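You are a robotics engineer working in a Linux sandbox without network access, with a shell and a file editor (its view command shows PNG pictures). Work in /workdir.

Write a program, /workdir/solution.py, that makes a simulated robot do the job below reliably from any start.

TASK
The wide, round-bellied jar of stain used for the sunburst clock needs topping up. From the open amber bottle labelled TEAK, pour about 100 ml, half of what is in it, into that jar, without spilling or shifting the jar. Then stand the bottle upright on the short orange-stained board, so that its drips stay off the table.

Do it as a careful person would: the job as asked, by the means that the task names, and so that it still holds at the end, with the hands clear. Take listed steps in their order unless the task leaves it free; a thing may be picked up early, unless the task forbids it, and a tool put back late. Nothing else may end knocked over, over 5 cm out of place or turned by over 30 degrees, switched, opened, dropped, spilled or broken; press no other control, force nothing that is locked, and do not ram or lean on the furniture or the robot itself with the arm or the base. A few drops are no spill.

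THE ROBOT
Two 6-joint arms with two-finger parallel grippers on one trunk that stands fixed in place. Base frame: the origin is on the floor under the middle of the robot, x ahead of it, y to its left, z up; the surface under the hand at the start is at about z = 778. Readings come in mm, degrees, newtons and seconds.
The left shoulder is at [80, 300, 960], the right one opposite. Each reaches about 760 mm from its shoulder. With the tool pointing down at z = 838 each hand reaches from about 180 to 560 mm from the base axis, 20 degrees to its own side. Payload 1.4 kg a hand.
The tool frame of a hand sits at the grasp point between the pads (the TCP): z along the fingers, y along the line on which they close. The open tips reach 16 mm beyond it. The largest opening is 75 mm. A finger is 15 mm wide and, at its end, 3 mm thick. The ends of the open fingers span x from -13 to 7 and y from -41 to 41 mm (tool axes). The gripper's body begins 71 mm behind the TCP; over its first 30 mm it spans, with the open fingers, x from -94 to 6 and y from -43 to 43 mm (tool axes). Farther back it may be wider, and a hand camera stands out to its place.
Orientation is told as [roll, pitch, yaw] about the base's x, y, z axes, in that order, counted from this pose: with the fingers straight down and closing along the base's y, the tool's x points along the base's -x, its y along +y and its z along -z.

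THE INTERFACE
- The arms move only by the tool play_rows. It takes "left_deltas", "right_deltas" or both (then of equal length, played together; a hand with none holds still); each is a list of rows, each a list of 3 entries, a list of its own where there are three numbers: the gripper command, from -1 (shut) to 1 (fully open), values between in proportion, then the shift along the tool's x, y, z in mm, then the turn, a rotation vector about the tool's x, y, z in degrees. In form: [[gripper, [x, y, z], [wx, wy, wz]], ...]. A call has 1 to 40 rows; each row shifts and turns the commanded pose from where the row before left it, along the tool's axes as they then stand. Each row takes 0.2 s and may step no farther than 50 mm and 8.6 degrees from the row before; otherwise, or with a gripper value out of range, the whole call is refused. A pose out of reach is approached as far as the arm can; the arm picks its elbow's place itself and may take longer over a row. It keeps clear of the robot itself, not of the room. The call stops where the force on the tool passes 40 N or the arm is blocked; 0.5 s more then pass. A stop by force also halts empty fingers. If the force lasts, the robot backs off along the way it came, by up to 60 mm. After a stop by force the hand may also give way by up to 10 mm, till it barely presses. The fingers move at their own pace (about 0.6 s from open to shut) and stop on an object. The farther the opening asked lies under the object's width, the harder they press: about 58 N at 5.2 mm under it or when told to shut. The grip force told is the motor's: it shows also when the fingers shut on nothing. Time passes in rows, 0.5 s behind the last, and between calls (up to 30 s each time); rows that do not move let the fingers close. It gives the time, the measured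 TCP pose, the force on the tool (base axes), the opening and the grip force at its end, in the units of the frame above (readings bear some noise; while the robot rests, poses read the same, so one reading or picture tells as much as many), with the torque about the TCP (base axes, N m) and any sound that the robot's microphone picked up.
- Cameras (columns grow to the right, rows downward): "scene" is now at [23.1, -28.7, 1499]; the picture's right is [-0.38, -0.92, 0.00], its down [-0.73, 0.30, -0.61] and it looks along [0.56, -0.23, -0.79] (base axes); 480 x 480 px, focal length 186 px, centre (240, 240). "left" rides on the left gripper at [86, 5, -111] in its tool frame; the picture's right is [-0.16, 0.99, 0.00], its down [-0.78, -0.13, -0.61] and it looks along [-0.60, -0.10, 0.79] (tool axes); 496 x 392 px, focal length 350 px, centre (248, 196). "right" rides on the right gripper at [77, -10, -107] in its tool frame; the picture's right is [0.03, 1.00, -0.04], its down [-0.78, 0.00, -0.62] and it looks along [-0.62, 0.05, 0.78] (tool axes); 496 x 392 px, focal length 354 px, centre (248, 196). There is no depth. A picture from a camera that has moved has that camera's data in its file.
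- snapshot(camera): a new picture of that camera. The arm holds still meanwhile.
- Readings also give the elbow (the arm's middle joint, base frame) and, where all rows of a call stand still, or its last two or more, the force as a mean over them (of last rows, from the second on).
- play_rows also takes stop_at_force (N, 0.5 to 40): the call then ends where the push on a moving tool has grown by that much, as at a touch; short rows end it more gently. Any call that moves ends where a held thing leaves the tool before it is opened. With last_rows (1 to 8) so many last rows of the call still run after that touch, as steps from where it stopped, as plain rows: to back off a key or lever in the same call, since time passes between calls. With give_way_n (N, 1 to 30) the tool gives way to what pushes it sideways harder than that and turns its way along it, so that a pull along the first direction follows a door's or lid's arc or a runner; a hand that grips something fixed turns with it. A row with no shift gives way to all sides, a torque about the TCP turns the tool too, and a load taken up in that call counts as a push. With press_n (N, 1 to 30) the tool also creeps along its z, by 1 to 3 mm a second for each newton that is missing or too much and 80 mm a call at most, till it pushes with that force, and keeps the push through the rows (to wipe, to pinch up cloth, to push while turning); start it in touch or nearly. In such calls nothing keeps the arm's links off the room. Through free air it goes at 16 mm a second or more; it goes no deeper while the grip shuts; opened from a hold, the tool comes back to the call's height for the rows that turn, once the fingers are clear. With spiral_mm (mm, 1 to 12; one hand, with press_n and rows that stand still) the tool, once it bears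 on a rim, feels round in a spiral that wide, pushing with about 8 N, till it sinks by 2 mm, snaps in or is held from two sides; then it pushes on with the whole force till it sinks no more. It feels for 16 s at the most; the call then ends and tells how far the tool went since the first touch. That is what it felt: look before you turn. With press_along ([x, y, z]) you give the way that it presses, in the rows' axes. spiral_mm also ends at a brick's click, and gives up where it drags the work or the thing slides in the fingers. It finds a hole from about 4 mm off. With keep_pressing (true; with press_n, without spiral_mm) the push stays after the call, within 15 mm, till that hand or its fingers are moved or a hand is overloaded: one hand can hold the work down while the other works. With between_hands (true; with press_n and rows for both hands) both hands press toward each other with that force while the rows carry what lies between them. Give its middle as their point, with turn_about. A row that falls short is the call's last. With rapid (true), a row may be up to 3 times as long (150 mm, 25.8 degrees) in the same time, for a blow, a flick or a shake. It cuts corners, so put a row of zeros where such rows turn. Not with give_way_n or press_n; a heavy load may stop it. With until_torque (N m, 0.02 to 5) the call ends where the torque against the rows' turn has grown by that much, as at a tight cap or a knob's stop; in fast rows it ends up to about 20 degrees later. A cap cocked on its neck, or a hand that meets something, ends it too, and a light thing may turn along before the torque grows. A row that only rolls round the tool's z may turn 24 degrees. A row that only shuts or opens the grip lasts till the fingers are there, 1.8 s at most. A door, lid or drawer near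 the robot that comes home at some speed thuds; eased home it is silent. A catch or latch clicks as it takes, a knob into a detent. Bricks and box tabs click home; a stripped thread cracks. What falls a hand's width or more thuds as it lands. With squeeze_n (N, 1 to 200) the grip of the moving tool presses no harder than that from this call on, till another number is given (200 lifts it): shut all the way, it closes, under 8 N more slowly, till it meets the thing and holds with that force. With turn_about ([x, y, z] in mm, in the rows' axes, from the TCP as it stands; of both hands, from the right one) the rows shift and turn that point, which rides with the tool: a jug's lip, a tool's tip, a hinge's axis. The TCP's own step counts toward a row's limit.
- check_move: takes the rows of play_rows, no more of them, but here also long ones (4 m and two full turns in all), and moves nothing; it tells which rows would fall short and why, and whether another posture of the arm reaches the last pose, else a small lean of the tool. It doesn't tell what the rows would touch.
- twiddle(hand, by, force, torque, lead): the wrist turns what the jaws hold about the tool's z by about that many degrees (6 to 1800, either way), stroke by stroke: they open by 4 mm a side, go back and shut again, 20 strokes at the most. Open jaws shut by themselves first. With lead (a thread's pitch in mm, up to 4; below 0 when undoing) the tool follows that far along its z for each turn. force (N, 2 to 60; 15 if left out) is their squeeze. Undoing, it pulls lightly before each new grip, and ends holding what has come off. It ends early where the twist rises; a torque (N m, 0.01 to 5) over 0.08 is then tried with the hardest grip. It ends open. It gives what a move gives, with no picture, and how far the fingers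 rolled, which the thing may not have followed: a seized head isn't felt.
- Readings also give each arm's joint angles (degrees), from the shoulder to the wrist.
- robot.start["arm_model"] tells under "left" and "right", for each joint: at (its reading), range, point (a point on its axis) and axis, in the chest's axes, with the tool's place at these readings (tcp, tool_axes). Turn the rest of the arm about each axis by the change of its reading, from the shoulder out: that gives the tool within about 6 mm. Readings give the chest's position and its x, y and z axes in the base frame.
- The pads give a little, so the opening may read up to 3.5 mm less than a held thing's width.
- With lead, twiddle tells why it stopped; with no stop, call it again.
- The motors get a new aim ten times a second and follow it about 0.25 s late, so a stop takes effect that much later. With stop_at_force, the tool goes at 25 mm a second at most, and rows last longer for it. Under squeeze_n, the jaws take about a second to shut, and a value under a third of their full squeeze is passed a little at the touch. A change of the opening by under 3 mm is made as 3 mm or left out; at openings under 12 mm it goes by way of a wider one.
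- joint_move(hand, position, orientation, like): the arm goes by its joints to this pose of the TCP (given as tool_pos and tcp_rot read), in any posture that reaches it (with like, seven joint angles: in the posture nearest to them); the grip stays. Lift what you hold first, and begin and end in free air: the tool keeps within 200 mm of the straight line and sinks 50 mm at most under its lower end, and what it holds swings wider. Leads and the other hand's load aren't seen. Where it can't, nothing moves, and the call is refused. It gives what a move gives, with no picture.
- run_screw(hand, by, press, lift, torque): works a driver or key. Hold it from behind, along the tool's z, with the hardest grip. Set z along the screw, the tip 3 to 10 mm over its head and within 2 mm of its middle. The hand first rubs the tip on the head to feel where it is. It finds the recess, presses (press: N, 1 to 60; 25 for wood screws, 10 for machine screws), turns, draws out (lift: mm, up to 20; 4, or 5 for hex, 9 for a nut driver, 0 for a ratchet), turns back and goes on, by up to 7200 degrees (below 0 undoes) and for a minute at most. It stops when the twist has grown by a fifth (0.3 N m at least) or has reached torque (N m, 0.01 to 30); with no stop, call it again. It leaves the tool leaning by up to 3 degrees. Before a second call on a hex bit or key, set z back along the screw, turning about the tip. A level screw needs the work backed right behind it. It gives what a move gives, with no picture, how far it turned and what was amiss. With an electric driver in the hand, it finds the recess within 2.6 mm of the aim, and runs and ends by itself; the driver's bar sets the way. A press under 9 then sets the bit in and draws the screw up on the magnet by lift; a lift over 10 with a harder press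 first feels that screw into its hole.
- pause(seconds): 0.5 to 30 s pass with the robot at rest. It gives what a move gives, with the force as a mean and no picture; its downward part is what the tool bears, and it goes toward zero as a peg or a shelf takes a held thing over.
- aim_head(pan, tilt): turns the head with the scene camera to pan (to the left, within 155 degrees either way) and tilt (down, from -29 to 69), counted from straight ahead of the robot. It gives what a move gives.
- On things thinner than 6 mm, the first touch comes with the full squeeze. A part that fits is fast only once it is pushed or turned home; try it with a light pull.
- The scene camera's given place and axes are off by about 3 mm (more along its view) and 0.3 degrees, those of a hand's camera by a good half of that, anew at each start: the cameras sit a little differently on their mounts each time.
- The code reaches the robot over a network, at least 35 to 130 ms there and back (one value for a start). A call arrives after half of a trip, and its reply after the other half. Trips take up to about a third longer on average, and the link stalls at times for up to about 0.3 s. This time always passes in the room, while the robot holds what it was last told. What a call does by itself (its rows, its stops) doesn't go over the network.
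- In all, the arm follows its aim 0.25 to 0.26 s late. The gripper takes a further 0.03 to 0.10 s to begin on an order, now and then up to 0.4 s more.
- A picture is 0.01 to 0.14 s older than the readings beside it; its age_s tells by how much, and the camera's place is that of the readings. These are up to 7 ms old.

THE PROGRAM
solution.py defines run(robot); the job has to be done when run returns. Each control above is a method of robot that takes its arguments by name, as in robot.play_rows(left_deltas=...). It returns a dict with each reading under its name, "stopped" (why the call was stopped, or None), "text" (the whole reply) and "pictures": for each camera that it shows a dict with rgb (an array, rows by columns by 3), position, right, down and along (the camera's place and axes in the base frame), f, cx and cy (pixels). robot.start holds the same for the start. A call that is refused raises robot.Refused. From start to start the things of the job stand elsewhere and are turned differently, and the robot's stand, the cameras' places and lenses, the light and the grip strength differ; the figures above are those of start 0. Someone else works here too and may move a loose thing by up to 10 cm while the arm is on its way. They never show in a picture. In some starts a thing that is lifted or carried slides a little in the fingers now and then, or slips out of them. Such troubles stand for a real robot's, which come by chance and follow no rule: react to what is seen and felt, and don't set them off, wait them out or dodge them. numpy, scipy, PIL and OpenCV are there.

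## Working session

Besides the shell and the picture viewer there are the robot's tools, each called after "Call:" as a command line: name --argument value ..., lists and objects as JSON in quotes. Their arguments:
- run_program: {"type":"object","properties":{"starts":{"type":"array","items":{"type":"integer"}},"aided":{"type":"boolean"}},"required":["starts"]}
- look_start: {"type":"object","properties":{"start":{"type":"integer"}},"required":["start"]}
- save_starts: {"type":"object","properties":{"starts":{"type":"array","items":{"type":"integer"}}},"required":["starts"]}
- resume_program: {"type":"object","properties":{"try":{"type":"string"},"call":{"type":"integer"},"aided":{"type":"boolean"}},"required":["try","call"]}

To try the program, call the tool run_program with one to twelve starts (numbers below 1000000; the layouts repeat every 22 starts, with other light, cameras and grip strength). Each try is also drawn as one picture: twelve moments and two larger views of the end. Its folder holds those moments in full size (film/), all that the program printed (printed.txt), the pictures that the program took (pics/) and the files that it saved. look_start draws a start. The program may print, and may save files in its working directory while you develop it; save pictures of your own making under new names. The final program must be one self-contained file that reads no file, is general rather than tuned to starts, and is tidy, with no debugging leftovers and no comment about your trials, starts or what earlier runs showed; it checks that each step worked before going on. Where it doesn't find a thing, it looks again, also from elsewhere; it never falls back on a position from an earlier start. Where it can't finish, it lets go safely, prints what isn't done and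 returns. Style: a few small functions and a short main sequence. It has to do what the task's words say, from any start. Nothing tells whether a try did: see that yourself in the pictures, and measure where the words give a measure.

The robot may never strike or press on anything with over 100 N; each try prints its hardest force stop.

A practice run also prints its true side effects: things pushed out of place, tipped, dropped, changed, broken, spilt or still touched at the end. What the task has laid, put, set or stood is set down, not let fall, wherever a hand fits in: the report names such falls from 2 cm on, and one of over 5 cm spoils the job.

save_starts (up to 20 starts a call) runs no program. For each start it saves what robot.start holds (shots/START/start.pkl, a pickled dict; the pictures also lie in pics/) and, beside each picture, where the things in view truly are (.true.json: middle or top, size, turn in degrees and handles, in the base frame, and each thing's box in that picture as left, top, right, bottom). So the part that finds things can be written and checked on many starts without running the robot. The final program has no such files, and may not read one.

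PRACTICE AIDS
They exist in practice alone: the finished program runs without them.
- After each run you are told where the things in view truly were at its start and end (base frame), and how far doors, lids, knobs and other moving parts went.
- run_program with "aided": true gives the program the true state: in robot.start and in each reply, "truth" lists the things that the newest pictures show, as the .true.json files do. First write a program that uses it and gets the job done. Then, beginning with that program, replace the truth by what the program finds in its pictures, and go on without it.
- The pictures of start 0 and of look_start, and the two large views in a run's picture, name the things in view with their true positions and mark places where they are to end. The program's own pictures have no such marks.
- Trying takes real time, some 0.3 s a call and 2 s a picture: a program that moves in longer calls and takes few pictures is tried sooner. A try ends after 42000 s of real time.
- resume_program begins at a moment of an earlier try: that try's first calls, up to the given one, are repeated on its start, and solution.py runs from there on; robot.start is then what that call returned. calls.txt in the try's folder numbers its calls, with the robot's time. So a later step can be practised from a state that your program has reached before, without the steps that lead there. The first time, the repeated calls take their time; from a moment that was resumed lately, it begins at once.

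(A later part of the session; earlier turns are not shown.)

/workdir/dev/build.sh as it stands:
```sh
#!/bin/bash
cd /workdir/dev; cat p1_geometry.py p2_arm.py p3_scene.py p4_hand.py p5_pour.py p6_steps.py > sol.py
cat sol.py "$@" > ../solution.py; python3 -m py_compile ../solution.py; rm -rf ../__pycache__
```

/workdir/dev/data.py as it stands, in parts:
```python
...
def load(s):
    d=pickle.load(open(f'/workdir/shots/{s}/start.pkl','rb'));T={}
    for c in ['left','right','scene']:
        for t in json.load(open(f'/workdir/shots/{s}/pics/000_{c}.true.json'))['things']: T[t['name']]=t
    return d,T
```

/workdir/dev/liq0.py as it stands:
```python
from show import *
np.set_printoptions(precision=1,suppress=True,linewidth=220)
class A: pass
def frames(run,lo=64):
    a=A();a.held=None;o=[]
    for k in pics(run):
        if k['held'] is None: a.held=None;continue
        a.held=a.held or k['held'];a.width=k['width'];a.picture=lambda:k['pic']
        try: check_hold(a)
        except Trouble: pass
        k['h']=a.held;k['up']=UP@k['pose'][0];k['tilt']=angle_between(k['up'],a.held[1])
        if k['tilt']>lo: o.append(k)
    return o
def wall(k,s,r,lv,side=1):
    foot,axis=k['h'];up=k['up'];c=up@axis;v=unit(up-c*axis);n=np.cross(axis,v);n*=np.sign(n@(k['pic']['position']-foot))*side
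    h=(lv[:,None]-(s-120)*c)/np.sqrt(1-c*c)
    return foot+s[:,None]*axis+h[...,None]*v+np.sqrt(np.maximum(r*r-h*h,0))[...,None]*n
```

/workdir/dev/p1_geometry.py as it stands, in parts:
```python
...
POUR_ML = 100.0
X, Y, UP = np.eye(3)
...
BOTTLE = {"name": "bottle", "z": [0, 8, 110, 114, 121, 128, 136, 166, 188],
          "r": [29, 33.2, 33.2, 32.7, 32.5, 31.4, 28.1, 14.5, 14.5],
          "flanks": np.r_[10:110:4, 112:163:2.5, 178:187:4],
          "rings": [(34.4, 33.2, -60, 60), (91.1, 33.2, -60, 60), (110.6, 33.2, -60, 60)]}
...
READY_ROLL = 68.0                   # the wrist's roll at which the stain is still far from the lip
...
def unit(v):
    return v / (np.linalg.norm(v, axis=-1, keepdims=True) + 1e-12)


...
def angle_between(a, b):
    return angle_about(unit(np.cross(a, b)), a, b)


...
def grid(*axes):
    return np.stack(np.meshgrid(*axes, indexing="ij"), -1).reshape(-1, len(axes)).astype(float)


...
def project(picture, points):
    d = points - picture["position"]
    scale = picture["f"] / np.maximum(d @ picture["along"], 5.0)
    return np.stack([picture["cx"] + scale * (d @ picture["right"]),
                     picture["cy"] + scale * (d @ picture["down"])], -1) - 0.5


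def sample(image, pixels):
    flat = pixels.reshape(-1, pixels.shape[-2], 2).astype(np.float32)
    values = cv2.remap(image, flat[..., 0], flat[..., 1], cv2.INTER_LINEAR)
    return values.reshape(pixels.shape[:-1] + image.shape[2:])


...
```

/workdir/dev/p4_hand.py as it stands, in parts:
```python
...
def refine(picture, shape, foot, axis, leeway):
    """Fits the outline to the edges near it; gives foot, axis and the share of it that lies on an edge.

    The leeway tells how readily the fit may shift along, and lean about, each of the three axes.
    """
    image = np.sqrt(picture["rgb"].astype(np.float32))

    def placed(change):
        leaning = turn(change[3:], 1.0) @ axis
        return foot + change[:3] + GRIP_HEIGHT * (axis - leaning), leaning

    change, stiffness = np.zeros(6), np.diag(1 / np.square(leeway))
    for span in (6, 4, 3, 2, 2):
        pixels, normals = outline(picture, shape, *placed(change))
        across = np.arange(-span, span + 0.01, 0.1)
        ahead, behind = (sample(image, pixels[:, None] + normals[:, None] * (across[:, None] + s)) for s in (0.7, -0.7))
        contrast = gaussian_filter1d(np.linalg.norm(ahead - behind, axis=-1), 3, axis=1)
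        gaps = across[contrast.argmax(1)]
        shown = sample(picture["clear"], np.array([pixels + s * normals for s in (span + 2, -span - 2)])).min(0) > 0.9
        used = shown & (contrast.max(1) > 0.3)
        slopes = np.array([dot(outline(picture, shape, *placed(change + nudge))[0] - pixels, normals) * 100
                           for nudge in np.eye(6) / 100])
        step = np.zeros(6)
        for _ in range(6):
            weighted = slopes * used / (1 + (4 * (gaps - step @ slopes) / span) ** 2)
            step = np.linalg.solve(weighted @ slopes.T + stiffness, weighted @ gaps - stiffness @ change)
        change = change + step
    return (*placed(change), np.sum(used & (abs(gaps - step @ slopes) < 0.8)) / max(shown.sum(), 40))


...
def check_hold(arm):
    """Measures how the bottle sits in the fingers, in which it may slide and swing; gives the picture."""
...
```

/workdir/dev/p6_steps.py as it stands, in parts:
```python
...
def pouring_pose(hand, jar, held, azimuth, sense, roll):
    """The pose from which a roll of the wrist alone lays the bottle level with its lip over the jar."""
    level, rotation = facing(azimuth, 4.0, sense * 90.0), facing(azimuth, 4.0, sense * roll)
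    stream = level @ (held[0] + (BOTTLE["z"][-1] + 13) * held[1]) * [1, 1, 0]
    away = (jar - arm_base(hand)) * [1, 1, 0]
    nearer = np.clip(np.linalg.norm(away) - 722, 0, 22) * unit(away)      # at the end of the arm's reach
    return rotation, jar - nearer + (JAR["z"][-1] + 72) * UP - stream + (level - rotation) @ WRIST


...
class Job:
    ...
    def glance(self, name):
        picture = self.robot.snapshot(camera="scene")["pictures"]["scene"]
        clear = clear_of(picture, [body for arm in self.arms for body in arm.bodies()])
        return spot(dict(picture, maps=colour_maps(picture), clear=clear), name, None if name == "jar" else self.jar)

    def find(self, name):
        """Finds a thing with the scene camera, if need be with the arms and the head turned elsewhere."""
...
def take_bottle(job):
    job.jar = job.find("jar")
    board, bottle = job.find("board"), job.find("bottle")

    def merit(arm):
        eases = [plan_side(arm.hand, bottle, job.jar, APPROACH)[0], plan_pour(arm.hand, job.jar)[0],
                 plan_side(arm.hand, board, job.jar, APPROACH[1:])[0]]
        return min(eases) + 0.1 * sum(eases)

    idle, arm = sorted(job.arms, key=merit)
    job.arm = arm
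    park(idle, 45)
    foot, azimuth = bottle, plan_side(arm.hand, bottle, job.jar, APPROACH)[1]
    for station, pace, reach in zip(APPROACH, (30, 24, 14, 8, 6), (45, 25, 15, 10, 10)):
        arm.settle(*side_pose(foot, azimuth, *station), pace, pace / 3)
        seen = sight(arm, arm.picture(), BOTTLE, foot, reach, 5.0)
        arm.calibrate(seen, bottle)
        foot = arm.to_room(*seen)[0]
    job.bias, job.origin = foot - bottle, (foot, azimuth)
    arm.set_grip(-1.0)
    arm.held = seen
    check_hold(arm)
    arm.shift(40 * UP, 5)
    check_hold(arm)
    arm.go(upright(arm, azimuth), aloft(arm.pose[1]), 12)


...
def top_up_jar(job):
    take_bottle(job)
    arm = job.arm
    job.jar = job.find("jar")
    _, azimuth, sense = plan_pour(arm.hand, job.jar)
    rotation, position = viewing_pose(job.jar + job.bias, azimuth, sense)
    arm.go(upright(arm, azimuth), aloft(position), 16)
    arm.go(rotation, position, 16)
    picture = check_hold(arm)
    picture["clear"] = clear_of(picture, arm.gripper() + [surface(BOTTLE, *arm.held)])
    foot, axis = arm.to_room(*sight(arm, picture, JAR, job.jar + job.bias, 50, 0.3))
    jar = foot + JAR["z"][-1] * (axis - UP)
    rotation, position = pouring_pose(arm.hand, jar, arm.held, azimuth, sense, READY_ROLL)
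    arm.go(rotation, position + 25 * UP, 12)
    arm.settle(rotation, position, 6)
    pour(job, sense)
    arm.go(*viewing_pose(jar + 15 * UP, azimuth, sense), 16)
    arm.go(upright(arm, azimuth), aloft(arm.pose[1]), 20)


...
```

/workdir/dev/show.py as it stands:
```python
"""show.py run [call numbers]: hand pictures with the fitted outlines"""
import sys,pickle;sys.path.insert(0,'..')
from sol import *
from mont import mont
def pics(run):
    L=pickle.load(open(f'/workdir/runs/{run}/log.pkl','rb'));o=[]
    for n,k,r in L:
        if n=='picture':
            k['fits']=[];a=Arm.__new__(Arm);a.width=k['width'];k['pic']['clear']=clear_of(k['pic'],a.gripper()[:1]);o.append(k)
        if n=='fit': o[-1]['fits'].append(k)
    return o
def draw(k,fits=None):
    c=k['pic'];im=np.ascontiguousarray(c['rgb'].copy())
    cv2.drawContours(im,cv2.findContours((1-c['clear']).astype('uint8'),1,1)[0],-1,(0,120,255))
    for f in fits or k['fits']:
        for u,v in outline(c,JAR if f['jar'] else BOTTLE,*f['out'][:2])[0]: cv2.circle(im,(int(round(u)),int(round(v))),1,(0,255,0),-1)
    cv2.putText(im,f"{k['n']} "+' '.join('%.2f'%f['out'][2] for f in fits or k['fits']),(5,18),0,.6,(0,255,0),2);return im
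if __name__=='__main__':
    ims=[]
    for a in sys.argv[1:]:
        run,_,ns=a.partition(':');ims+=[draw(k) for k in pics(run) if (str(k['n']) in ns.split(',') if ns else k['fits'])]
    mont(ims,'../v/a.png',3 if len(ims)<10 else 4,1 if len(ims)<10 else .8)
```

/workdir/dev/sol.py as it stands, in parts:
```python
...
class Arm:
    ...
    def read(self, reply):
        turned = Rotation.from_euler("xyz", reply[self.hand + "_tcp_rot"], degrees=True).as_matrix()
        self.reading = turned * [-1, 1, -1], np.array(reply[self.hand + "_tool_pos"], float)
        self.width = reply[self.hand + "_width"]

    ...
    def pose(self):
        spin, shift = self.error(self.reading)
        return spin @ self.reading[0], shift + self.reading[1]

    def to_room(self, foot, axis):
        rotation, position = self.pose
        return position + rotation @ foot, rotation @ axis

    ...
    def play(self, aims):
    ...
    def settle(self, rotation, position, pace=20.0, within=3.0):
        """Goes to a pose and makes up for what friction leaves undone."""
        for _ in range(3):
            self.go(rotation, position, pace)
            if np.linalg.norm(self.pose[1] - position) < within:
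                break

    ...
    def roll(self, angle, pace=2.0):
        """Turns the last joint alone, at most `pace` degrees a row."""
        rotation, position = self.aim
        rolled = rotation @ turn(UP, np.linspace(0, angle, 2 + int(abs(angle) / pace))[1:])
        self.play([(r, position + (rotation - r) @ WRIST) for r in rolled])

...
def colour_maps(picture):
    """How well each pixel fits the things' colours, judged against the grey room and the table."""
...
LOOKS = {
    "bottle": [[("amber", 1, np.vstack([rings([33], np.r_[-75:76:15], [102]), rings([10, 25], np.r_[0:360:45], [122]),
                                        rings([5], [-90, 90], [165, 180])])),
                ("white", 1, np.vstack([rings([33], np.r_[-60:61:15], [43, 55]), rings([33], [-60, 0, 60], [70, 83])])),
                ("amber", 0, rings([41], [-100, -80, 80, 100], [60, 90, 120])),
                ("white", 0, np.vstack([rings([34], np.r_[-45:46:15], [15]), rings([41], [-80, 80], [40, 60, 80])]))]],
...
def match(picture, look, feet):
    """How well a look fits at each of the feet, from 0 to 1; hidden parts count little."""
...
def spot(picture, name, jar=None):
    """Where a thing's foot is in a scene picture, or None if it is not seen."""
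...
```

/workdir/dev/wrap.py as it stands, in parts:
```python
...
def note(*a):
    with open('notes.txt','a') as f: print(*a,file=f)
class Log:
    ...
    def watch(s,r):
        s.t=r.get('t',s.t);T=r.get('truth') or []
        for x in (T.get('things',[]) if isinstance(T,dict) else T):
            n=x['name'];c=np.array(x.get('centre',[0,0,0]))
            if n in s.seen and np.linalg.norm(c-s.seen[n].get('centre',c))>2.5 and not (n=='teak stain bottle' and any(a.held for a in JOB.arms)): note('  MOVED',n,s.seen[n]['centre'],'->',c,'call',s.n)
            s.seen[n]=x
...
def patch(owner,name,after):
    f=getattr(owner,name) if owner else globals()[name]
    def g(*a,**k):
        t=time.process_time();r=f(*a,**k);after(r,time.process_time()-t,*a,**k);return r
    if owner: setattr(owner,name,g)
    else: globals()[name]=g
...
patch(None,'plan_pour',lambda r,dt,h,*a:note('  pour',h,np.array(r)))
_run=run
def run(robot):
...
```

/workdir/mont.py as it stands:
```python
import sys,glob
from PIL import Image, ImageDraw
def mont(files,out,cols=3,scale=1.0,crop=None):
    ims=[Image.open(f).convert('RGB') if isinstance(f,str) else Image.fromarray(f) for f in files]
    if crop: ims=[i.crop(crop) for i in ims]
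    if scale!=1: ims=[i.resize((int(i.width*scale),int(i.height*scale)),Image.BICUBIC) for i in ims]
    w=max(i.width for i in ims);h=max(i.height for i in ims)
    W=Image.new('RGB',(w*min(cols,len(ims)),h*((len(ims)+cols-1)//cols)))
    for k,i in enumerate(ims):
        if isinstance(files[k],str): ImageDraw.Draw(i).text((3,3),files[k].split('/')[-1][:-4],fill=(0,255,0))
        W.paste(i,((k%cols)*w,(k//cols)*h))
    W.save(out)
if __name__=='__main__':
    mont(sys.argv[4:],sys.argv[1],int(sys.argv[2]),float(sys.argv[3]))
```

View /workdir/v/a.png

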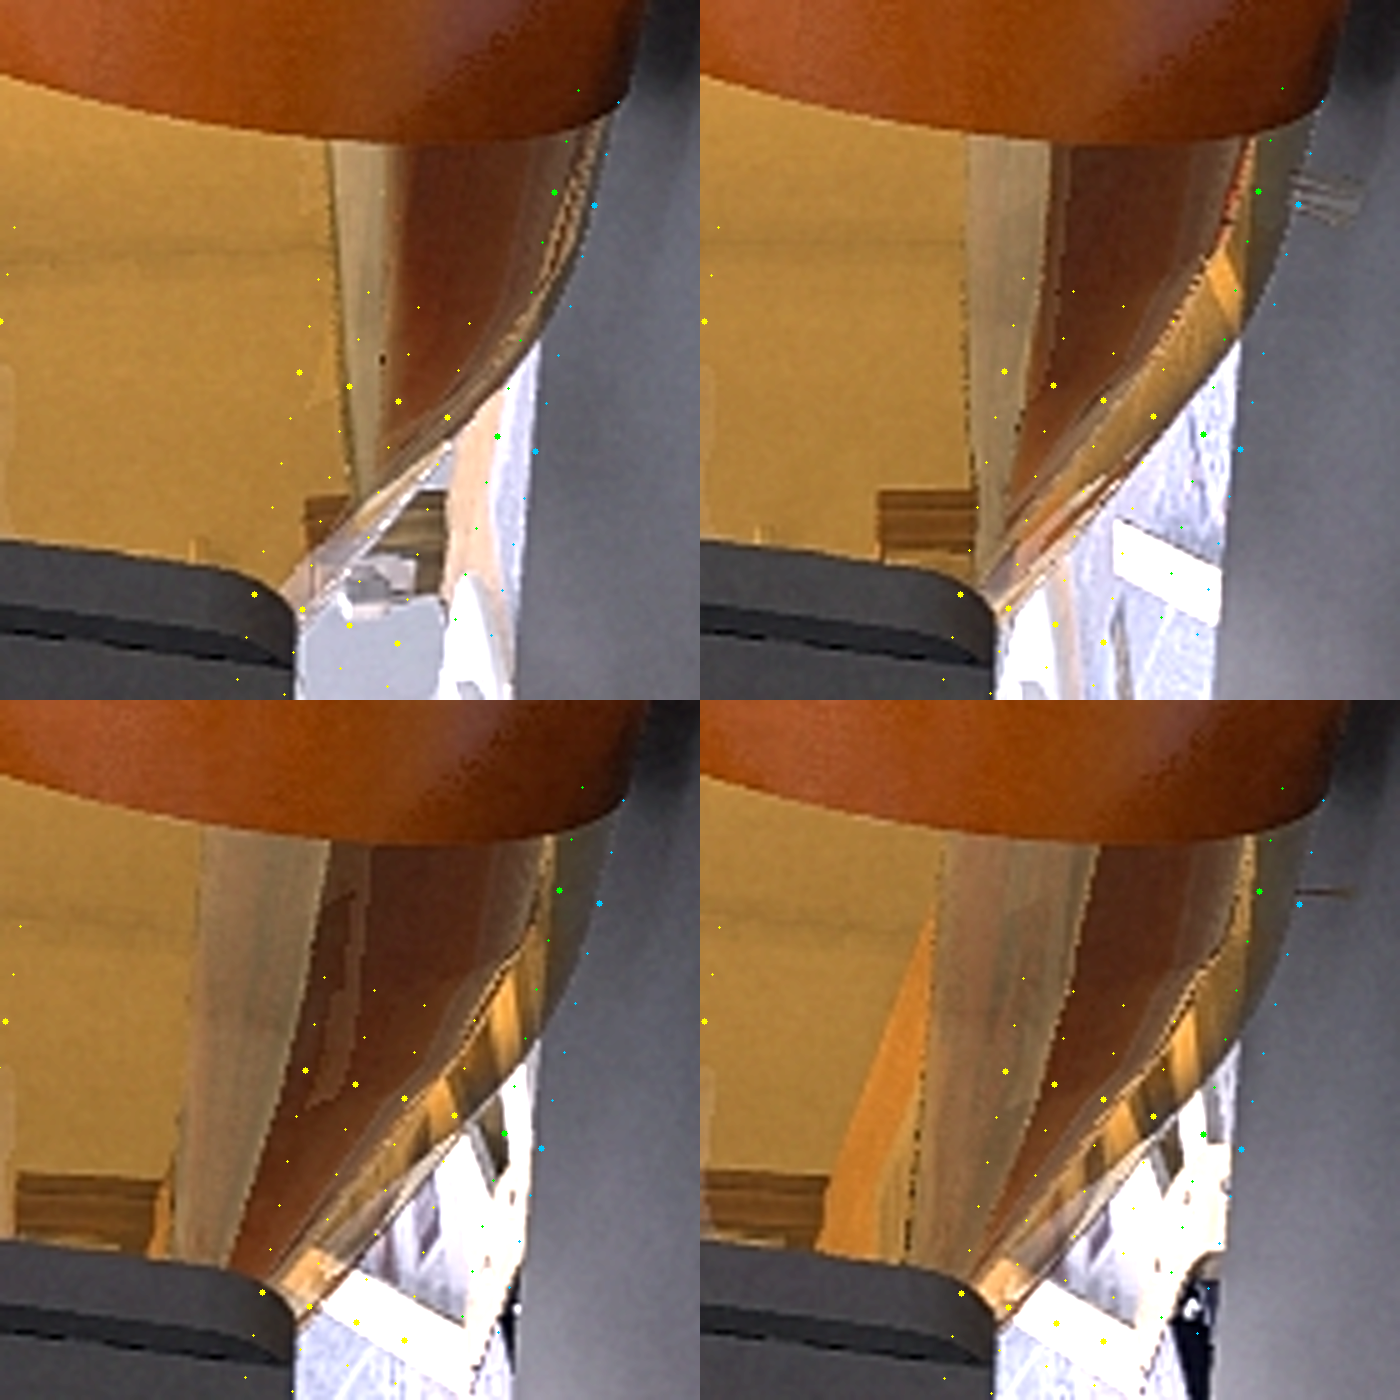

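```bash
cd /workdir/dev && cat > p5_pour.py <<'E'


# ---------------------------------------------------------------- the stain

def gauge(arm, least, most):
    """The ml in the tilted bottle, from where the stain's light surface meets its dark side above the label."""
    picture = check_hold(arm)
    (foot, axis), up = arm.held, UP @ arm.pose[0]
    rise = unit(up - (up @ axis) * axis)
    near = np.cross(axis, rise)
    near *= np.sign(near @ (picture["position"] - foot))
    z = np.arange(3.5, BOTTLE["z"][-1])
    heights = (np.arange(-25, 8, 0.1)[:, None] - (z - 120) * (up @ axis)) / (up @ rise)
    bore = np.interp(z, BOTTLE["z"], BOTTLE["r"]) - 1.5
    wetted = 2 * np.arccos(np.clip(-heights / bore, -1, 1))
    volumes = (wetted - np.sin(wetted)) @ bore ** 2 / 2000
    shown = (z > 112) & (z < 134)
    z, heights = z[shown], heights[:, shown]
    widths = np.sqrt(np.maximum(np.interp(z, [123, 140], [27, 19]) ** 2 - heights ** 2, 0))
    edges = foot + z[:, None] * axis + heights[..., None] * rise + widths[..., None] * near
    light = sample(np.log(picture["rgb"][..., 1].astype(np.float32) + 5), project(picture, edges))
    steps = np.median(gaussian_filter1d(light, 4, axis=0, order=1), 1)
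    return volumes[np.argmax(steps * (volumes > least) * (volumes < most))]


def tilt(arm):
    return angle_between(arm.to_room(*arm.held)[1], UP)


def pour(job, sense):
    arm, amounts = job.arm, []
    for angle in (78, 80.5, 82, 83, 84):
        arm.roll(sense * (angle - tilt(arm)))
        amounts.append(gauge(arm, 130, 290))
    full = left = np.median(amounts[1:])
    for _ in range(40):
        if full - left > POUR_ML - 8 or tilt(arm) > 97:
            break
        arm.roll(sense * 0.7)
        left = gauge(arm, left - 30, left + 15)
    arm.roll(-sense * 6.0, 3.1)
    arm.read(job.robot.pause(seconds=1.0))
    left = gauge(arm, left - 35, left + 15)
    print("full %.0f poured %.0f" % (full, full - left))
    arm.roll(sense * (READY_ROLL - tilt(arm)))
E
python3 - <<'E'
s=open('p6_steps.py').read()
s=s.replace('''    job.jar = job.find("jar")
    _, azimuth''','''    _, azimuth''')
s=s.replace('''    arm.settle(rotation, position, 6)
''','''    for _ in range(6):
        low = position[2] - arm.pose[1][2]
        if abs(low + 1) > 4:
            arm.play([(arm.aim[0], arm.aim[1] + share * low * UP) for share in (0.3, 0.7, 1)])
    job.glance("jar")
''').replace('+ 72) * UP','+ 76) * UP')
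open('p6_steps.py','w').write(s)
s=open('wrap.py').read()
s=s.replace("_run=run","patch(None,'gauge',lambda r,dt,arm,*a:note('  gauge %.1f tilt %.1f dt %.2f'%(r,tilt(arm),dt)))\n_run=run").replace("if n in s.seen and","if n in s.seen and n!='lid' and")
open('wrap.py','w').write(s)
E
./build.sh wrap.py
cat > t7.py <<'E'
from liq0 import *
for k in frames('013_start7'):
    a=A();a.held=k['h'];a.width=k['width'];a.picture=lambda:k['pic'];a.pose=k['pose']
    print('%.1f:%.0f'%(k['tilt'],gauge(a,50,290)),end=' ')
E
python3 t7.py
```

```text
68.8:198 70.6:188 73.3:194 75.8:182 78.7:177 79.9:189 81.1:189 82.3:186 83.4:190 84.7:189 85.8:189 87.2:186 88.5:188 89.6:182 90.8:170 90.8:152 90.8:145 90.7:141 90.8:139 90.8:135 87.9:134 84.3:131 
```

Call:
run_program --starts '[0,1,3,4,5,6,8,9]' --aided true

```text
start 0: the program ran to its end; ended at 123 s after 97 calls; force stops 0; side effects: none; picture: runs/014_start0/film.png
truly, at the start (base frame, mm): teak stain bottle middle [289.0, -99.0, 872.0], turned 15.0 degrees; round stain jar middle [645.0, 4.0, 840.0], turned -89.0 degrees; stained sample board middle [368.0, 43.0, 786.0], turned 44.0 degrees; lid middle [335.0, -222.0, 786.0], turned -132.0 degrees; pencilled offcut middle [560.0, -351.0, 787.0], turned -8.0 degrees; red jar lid middle [583.0, -208.0, 785.0], turned -43.0 degrees; wide wax brush middle [592.0, -447.0, 783.0], turned -5.0 degrees; blue stain brush middle [607.0, -520.0, 783.0], turned 3.0 degrees; red stain brush middle [701.0, 244.0, 806.0], turned 0.0 degrees; pine trial board middle [727.0, -215.0, 786.0], turned -116.0 degrees; stirring stick middle [633.0, -572.0, 780.0], turned 1.0 degrees; sanding block middle [751.0, -436.0, 793.0], turned -106.0 degrees; stained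 batten middle [776.0, 370.0, 783.0], turned -89.0 degrees; sunburst wall clock middle [810.0, 408.0, 795.0], turned -89.0 degrees
truly, at the end (base frame, mm): teak stain bottle middle [368.0, 41.0, 888.0], turned 10.0 degrees; round stain jar middle [645.0, 4.0, 840.0], turned -89.0 degrees; stained sample board middle [368.0, 43.0, 786.0], turned 44.0 degrees; lid middle [335.0, -222.0, 786.0], turned -132.0 degrees; pencilled offcut middle [560.0, -351.0, 787.0], turned -8.0 degrees; blue stain brush middle [607.0, -520.0, 783.0], turned 3.0 degrees; wide wax brush middle [592.0, -447.0, 783.0], turned -5.0 degrees
full 210 poured 106

start 1: the program ran to its end; ended at 133 s after 99 calls; force stops 0; side effects: none; picture: runs/014_start1/film.png
truly, at the start (base frame, mm): teak stain bottle middle [264.0, -159.0, 870.0], turned 25.0 degrees; round stain jar middle [644.0, -40.0, 837.0], turned -94.0 degrees; stained sample board middle [351.0, 119.0, 784.0], turned -98.0 degrees; lid middle [339.0, -263.0, 784.0], turned -128.0 degrees; pencilled offcut middle [517.0, -381.0, 785.0], turned -29.0 degrees; red jar lid middle [542.0, -232.0, 783.0], turned -151.0 degrees; wide wax brush middle [564.0, -498.0, 781.0], turned -6.0 degrees; pine trial board middle [668.0, -255.0, 784.0], turned -98.0 degrees; blue stain brush middle [559.0, -558.0, 781.0], turned -2.0 degrees; red stain brush middle [721.0, 194.0, 804.0], turned -5.0 degrees; sanding block middle [724.0, -412.0, 791.0], turned -133.0 degrees; stained batten middle [807.0, 313.0, 781.0], turned -94.0 degrees; sunburst wall clock middle [844.0, 347.0, 793.0], turned -94.0 degrees
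truly, at the end (base frame, mm): teak stain bottle middle [359.0, 113.0, 886.0], turned 28.0 degrees; round stain jar middle [644.0, -40.0, 837.0], turned -94.0 degrees; stained sample board middle [351.0, 119.0, 784.0], turned -98.0 degrees; lid middle [339.0, -263.0, 784.0], turned -128.0 degrees; pencilled offcut middle [517.0, -381.0, 785.0], turned -29.0 degrees; blue stain brush middle [559.0, -558.0, 781.0], turned -2.0 degrees; wide wax brush middle [564.0, -498.0, 781.0], turned -6.0 degrees; stirring stick middle [580.0, -613.0, 778.0], turned -4.0 degrees
full 199 poured 112

start 3: the program ran to its end; ended at 172 s after 115 calls; force stops 0; side effects: none; picture: runs/014_start3/film.png
truly, at the start (base frame, mm): teak stain bottle middle [239.0, 627.0, 881.0], turned 177.0 degrees; round stain jar middle [95.0, 910.0, 848.0], turned -3.0 degrees; stained sample board middle [-8.0, 599.0, 795.0], turned -82.0 degrees; lid middle [356.0, 657.0, 795.0], turned -9.0 degrees
truly, at the end (base frame, mm): teak stain bottle middle [-9.0, 596.0, 897.0], turned -126.0 degrees; round stain jar middle [95.0, 910.0, 848.0], turned -3.0 degrees; stained sample board middle [-8.0, 599.0, 795.0], turned -82.0 degrees; lid middle [356.0, 657.0, 795.0], turned -9.0 degrees; pencilled offcut middle [443.0, 813.0, 796.0], turned 69.0 degrees
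full 192 poured 102

start 4: the program ran to its end; ended at 133 s after 102 calls; force stops 0; side effects: none; picture: runs/014_start4/film.png
truly, at the start (base frame, mm): teak stain bottle middle [254.0, -116.0, 870.0], turned -119.0 degrees; round stain jar middle [655.0, 24.0, 837.0], turned -92.0 degrees; stained sample board middle [379.0, -1.0, 784.0], turned -79.0 degrees; lid middle [347.0, -304.0, 784.0], turned -69.0 degrees; pencilled offcut middle [561.0, -338.0, 785.0], turned 4.0 degrees; red jar lid middle [584.0, -204.0, 783.0], turned -143.0 degrees; wide wax brush middle [592.0, -437.0, 781.0], turned -4.0 degrees; blue stain brush middle [560.0, -501.0, 781.0], turned -2.0 degrees; red stain brush middle [724.0, 260.0, 803.0], turned -3.0 degrees; stirring stick middle [612.0, -551.0, 778.0], turned -2.0 degrees; pine trial board middle [721.0, -216.0, 784.0], turned -80.0 degrees; sanding block middle [756.0, -391.0, 791.0], turned -88.0 degrees; stained batten middle [806.0, 382.0, 781.0], turned -92.0 degrees; sunburst wall clock middle [842.0, 418.0, 793.0], turned -92.0 degrees; wax tin lid middle [771.0, -513.0, 800.0], turned -78.0 degrees
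truly, at the end (base frame, mm): teak stain bottle middle [383.0, -7.0, 886.0], turned -107.0 degrees; round stain jar middle [655.0, 24.0, 837.0], turned -92.0 degrees; stained sample board middle [379.0, -1.0, 784.0], turned -79.0 degrees; lid middle [347.0, -304.0, 784.0], turned -69.0 degrees; blue stain brush middle [560.0, -501.0, 781.0], turned -2.0 degrees; pencilled offcut middle [561.0, -338.0, 785.0], turned 4.0 degrees; wide wax brush middle [592.0, -437.0, 781.0], turned -4.0 degrees; stirring stick middle [612.0, -551.0, 778.0], turned -2.0 degrees
full 203 poured 104

start 5: the program ran to its end; ended at 155 s after 105 calls; force stops 0; side effects: none; picture: runs/014_start5/film.png
truly, at the start (base frame, mm): teak stain bottle middle [500.0, 513.0, 880.0], turned -129.0 degrees; round stain jar middle [498.0, 761.0, 847.0], turned -41.0 degrees; stained sample board middle [220.0, 649.0, 794.0], turned 90.0 degrees; lid middle [543.0, 392.0, 794.0], turned -22.0 degrees
truly, at the end (base frame, mm): teak stain bottle middle [229.0, 657.0, 896.0], turned -62.0 degrees; round stain jar middle [498.0, 761.0, 847.0], turned -41.0 degrees; lid middle [543.0, 392.0, 794.0], turned -22.0 degrees
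full 199 poured 107

start 6: the program ran to its end; ended at 77 s after 37 calls; force stops 0; side effects: teak bottle is still touched; picture: runs/014_start6/film.png
truly, at the start (base frame, mm): teak stain bottle middle [32.0, -716.0, 879.0], turned 16.0 degrees; round stain jar middle [139.0, -892.0, 846.0], turned -78.0 degrees; stained sample board middle [256.0, -649.0, 793.0], turned 92.0 degrees
truly, at the end (base frame, mm): teak stain bottle middle [27.0, -714.0, 880.0], turned 20.0 degrees; round stain jar middle [139.0, -892.0, 846.0], turned -78.0 degrees; red jar lid middle [-9.0, -858.0, 792.0], turned -144.0 degrees; lid middle [-149.0, -635.0, 793.0], turned -168.0 degrees; pencilled offcut middle [-164.0, -885.0, 794.0], turned -76.0 degrees; pine trial board middle [-9.0, -1047.0, 793.0], turned -162.0 degrees; wide wax brush middle [-260.0, -909.0, 790.0], turned -76.0 degrees; blue stain brush middle [-313.0, -941.0, 790.0], turned -82.0 degrees
<run_path>.Trouble: the right arm stopped: stopped in row 9 (right hand): the held thing left the tool; the commanded pose is now the measured one

start 8: the program ran to its end; ended at 119 s after 93 calls; force stops 0; side effects: none; picture: runs/014_start8/film.png
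truly, at the start (base frame, mm): teak stain bottle middle [463.0, -83.0, 872.0], turned -39.0 degrees; round stain jar middle [662.0, 60.0, 839.0], turned -83.0 degrees; stained sample board middle [399.0, 84.0, 786.0], turned 169.0 degrees; lid middle [358.0, -228.0, 786.0], turned -105.0 degrees; pencilled offcut middle [624.0, -301.0, 787.0], turned -13.0 degrees; red jar lid middle [618.0, -143.0, 785.0], turned -110.0 degrees; red stain brush middle [693.0, 304.0, 806.0], turned 6.0 degrees; wide wax brush middle [670.0, -405.0, 783.0], turned 5.0 degrees; stirring stick middle [668.0, -524.0, 780.0], turned 7.0 degrees; stained batten middle [754.0, 437.0, 783.0], turned -83.0 degrees; sunburst wall clock middle [785.0, 478.0, 795.0], turned -83.0 degrees; sanding block middle [807.0, -329.0, 793.0], turned -75.0 degrees; pine trial board middle [781.0, -157.0, 786.0], turned -90.0 degrees; upper newspaper sheet middle [820.0, 243.0, 778.0], its own corners [[448.0, 461.0, 779.0], [535.0, -82.0, 778.0], [1192.0, 24.0, 778.0], [1104.0, 567.0, 779.0]], 100% lying open
truly, at the end (base frame, mm): teak stain bottle middle [400.0, 90.0, 888.0], turned -19.0 degrees; round stain jar middle [661.0, 60.0, 839.0], turned -83.0 degrees; stained sample board middle [399.0, 84.0, 786.0], turned 169.0 degrees; lid middle [358.0, -228.0, 786.0], turned -105.0 degrees
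full 205 poured 102

start 9: the program ran to its end; ended at 44 s after 25 calls; force stops 0; side effects: teak bottle tipped; teak bottle is still touched; picture: runs/014_start9/film.png
truly, at the start (base frame, mm): teak stain bottle middle [480.0, -217.0, 882.0], turned 107.0 degrees; round stain jar middle [673.0, 56.0, 850.0], turned -87.0 degrees; stained sample board middle [337.0, 64.0, 796.0], turned -108.0 degrees; lid middle [361.0, -218.0, 796.0], turned -77.0 degrees; red stain brush middle [721.0, 297.0, 816.0], turned 2.0 degrees; pencilled offcut middle [630.0, -310.0, 797.0], turned -1.0 degrees; red jar lid middle [612.0, -182.0, 795.0], turned -52.0 degrees; wide wax brush middle [651.0, -394.0, 793.0], turned -6.0 degrees; stained batten middle [791.0, 426.0, 793.0], turned -87.0 degrees; sunburst wall clock middle [825.0, 464.0, 805.0], turned -87.0 degrees
truly, at the end (base frame, mm): teak stain bottle middle [576.0, -74.0, 1051.0], turned 134.0 degrees; round stain jar middle [673.0, 56.0, 850.0], turned -87.0 degrees; stained sample board middle [337.0, 64.0, 796.0], turned -108.0 degrees; red jar lid middle [612.0, -182.0, 795.0], turned -52.0 degrees; pencilled offcut middle [630.0, -310.0, 797.0], turned -1.0 degrees; lid middle [361.0, -218.0, 796.0], turned -77.0 degrees; sanding block middle [853.0, -322.0, 803.0], turned -118.0 degrees
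<run_path>.Trouble: the hand's camera does not show the jar where it should be
```

```bash
cd /workdir/dev; grep -v '^  File\|^    \|^  side\|^  pour' ../runs/014_start6/notes.txt | cut -c1-150 | grep -v 'offsets' | awk 'NR<16 || NR>28'; echo; grep -v '^  File\|^    ' ../runs/014_start9/notes.txt | tail -9; grep -H MOVED ../runs/014*/notes.txt; grep -h 'fit jar' ../runs/014*/notes.txt; for s in 0 1 3 4 5 6 8 9; do grep offsets ../runs/014_start$s/notes.txt | tail -1; done; python3 show.py 014_start9:25 014_start6:34,36
```

```text
#1 t2 l 10 at [ 387.6  297.4 1041.2] lag [ 0.3 -0.8 -6.9] w 75.2 m19 
#2 t5 r 10 at [ 384.5 -299.3 1046.1] lag [ 0.4  0.4 -2. ] w 75.2 m19 
#3  spot jar [ 137.5 -896.9  778. ] score 0.96 true [139.0, -892.0, 846.0] 0
#4  spot board None  true [256.0, -649.0, 793.0] 0
#5 t11 l 27 at [   7.1  599.7 1053.7] lag [-0.5  3.4 -1.2] w 75.2 m17 
#6 t17 r 27 at [   8.6 -594.6 1051.4] lag [1.1 1.3 1.4] w 75.2 m18 
#8  spot board None  true [256.0, -649.0, 793.0] 0
#9 t25 l 27 at [ 355.8  246.4 1048.9] lag [-0.2  1.9 -0.3] w 75.2 m17 
#10 t31 r 27 at [ 353.3 -248.9 1045.6] lag [-1.   0.2 -0.9] w 75.2 m18 
#12  spot board None  true [256.0, -649.0, 793.0] 0
#13 t36 l 16 at [ 273.1  511.  1045.6] lag [ 0.8  0.7 -2.6] w 75.2 m19 
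#14 t39 r 16 at [ 273.3 -513.3 1048.8] lag [ 0.1 -0.9  0. ] w 75.2 m19 
#16  spot board None  true [256.0, -649.0, 793.0] 0
#17 t45 l 16 at [   8.1  595.1 1049.5] lag [ 1.1  0.3 -1.1] w 75.2 m18 
#18 t48 r 16 at [   8.7 -592.9 1047.8] lag [ 1.   1.6 -0.3] w 75.2 m19 
#33 t71 r 3 at [  36.7 -718.8  878.2] lag [1.9 1.4 2. ] w 60.8 m28 
  fit bottle mid [ 1.  -1.8 -3.2] axis [ -0.  -20.2] share 0.77 dt 0.01
#35 t74 r 13 at [  36.4 -709.5  894. ] lag [  1.6  11.  -21.8] w 60.8 m28 true [30.0, -707.0, 894.0] 4
  fit bottle mid [ 1.  -1.8 -3.3] axis [ -0.1 -20.6] share 0.83 dt 0.01
Traceback (most recent call last):
<run_path>.Trouble: the right arm stopped: stopped in row 9 (right hand): the held thing left the tool; the commanded pose is now the measured one


#22 t32 r 20 at [ 470.3 -218.3 1043.8] lag [ -4.7  -1.3 -26.7] w 60.3 m30 true [470.0, -218.0, 1040.0] 1
  pour right [18.6 12.  -1. ]
#23 t37 r 23 at [ 572.9  -76.8 1054.5] lag [ -4.7  -3.6 -20.3] w 60.3 m49 true [573.0, -78.0, 1054.0] 3
#24 t44 r 28 at [ 573.6  -71.8 1049.9] lag [ -3.9  -0.9 -15.1] w 60.6 m60 true [576.0, -74.0, 1051.0] 61
  fit bottle mid [ 3.2  0.1 -4.3] axis [ -0.  -19.6] share 0.85 dt 0.01
  fit jar mid [-69.1 142.1 201.8] axis [-56.1 -24.6] share 0.44 dt 0.01 room [685.3  77.  840.6] true [673.0, 56.0, 850.0] 0
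Traceback (most recent call last):
<run_path>.Trouble: the hand's camera does not show the jar where it should be

../runs/014_start0/notes.txt:  MOVED teak stain bottle [366.0, 43.0, 889.0] -> [368.  41. 888.] call 93
../runs/014_start1/notes.txt:  MOVED teak stain bottle [357.0, 114.0, 887.0] -> [359. 112. 886.] call 95
../runs/014_start4/notes.txt:  MOVED teak stain bottle [254.0, -116.0, 870.0] -> [ 251. -117.  870.] call 18
../runs/014_start8/notes.txt:  MOVED teak stain bottle [398.0, 88.0, 888.0] -> [400.  90. 888.] call 89
  fit jar mid [-61.4 137.1 180.1] axis [-56.9 -24.6] share 0.82 dt 0.01 room [654.    1.5 836.9] true [645.0, 4.0, 840.0] 0
  fit jar mid [ -51.7 -134.9  171.7] axis [ 56.  -25.2] share 0.74 dt 0.01 room [636.6 -17.6 834. ] true [644.0, -40.0, 837.0] 0
  fit jar mid [ -66.  -126.6  172.4] axis [ 56.8 -24.8] share 0.62 dt 0.01 room [ 85.1 916.1 857.6] true [95.0, 910.0, 848.0] 0
  fit jar mid [ -55.  -143.6  171.5] axis [ 56.2 -25.1] share 0.66 dt 0.01 room [647.2  29.7 829.6] true [655.0, 24.0, 837.0] 0
  fit jar mid [ -55.9 -135.1  168.2] axis [ 56.7 -24.6] share 0.60 dt 0.01 room [494.4 765.5 848.8] true [498.0, 761.0, 847.0] 0
  fit jar mid [ -69.6 -134.6  183.1] axis [ 56.6 -24.9] share 0.82 dt 0.02 room [667.9  57.5 837.8] true [662.0, 60.0, 839.0] 0
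  fit jar mid [-69.1 142.1 201.8] axis [-56.1 -24.6] share 0.44 dt 0.01 room [685.3  77.  840.6] true [673.0, 56.0, 850.0] 0
  offsets [-0.1 -0.1 -0.5 -1.1  0.5  0. ] foot [ 296.8 -105.2  775.4] true [289.0, -99.0, 872.0] 0
  offsets [ 0.6  1.1 -0.3  3.2 -0.9  1.3] foot [ 257.4 -151.1  772.8] true [264.0, -159.0, 870.0] 0
  offsets [-0.4  1.7  0.2  3.2  1.2 -0.1] foot [227.9 628.  784.7] true [239.0, 627.0, 881.0] 0
  offsets [ 0.2  0.6 -0.7  1.1 -0.1 -1.3] foot [ 253.5 -116.5  773.9] true [254.0, -116.0, 870.0] 0
  offsets [ 0.6  0.4 -0.5 -0.8 -0.3 -3.1] foot [503.4 513.7 782.1] true [500.0, 513.0, 880.0] 0
  offsets [-0.2  0.6 -0.9 -0.7  0.1  3. ] foot [  37.7 -714.1  783.8] true [32.0, -716.0, 879.0] 0
  offsets [-0.7  0.7 -0.2  1.6  0.4  2.7] foot [462.3 -83.7 775. ] true [463.0, -83.0, 872.0] 0
  offsets [-0.2  1.5 -0.6  1.8  0.8 -1.4] foot [ 471.8 -219.   787.1] true [480.0, -217.0, 882.0] 0
```

View /workdir/v/a.png

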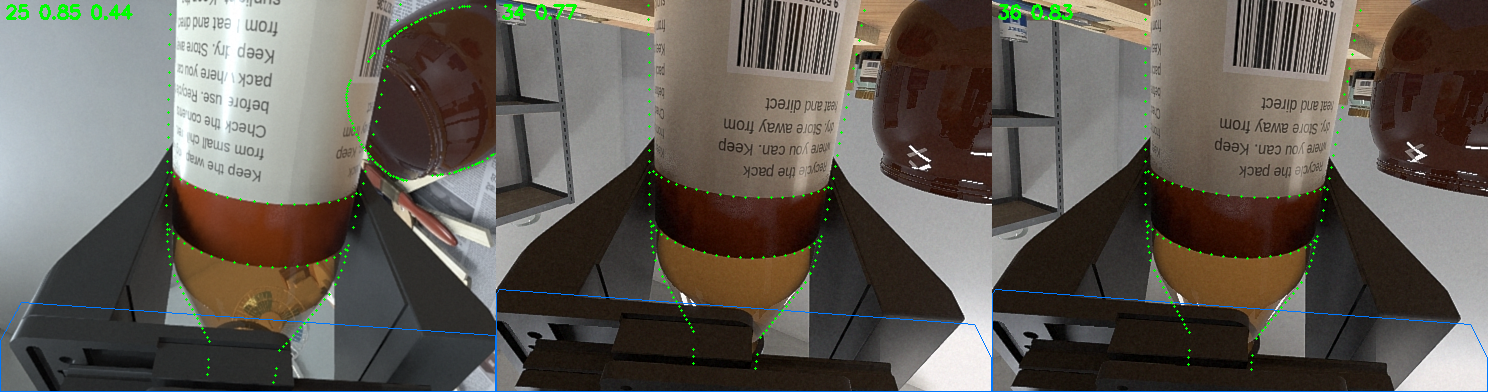

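```bash
cd /workdir/dev && cat > t8.py <<'E'
from show import *
L=pickle.load(open('/workdir/runs/014_start6/log.pkl','rb'));ims=[];m=[]
for n,k,r in L:
    if 'scene' in r.get('pictures',{}) and n!='aim_head':
        c=r['pictures']['scene'];c['maps']=colour_maps(c);c['clear']=np.ones((480,480),'f');f=np.array([256,-649,778.])+grid(range(-20,21,2),range(-20,21,2),[0])
        print(n,max(match(c,l,f).max() for l in LOOKS['board']),spot(c,'board'));ims.append(c['rgb']);m.append((np.dstack([c['maps'][x] for x in('orange','white','amber')])*255).astype('uint8'))
mont(ims[:1]+ims[2:5]+m[:1]+m[2:5],'../v/a.png',4,.8)
E
python3 t8.py
```

```text
start 0.8530224 [ 260.6 -655.6  778. ]
snapshot 0.0 None
snapshot 0.0 None
snapshot 0.002378833 None
snapshot 0.0 None
snapshot 0.22594395 None
snapshot 0.0 [ 605.6 -872.4  778. ]
snapshot 0.0 [ 606.2 -873.1  778. ]
```

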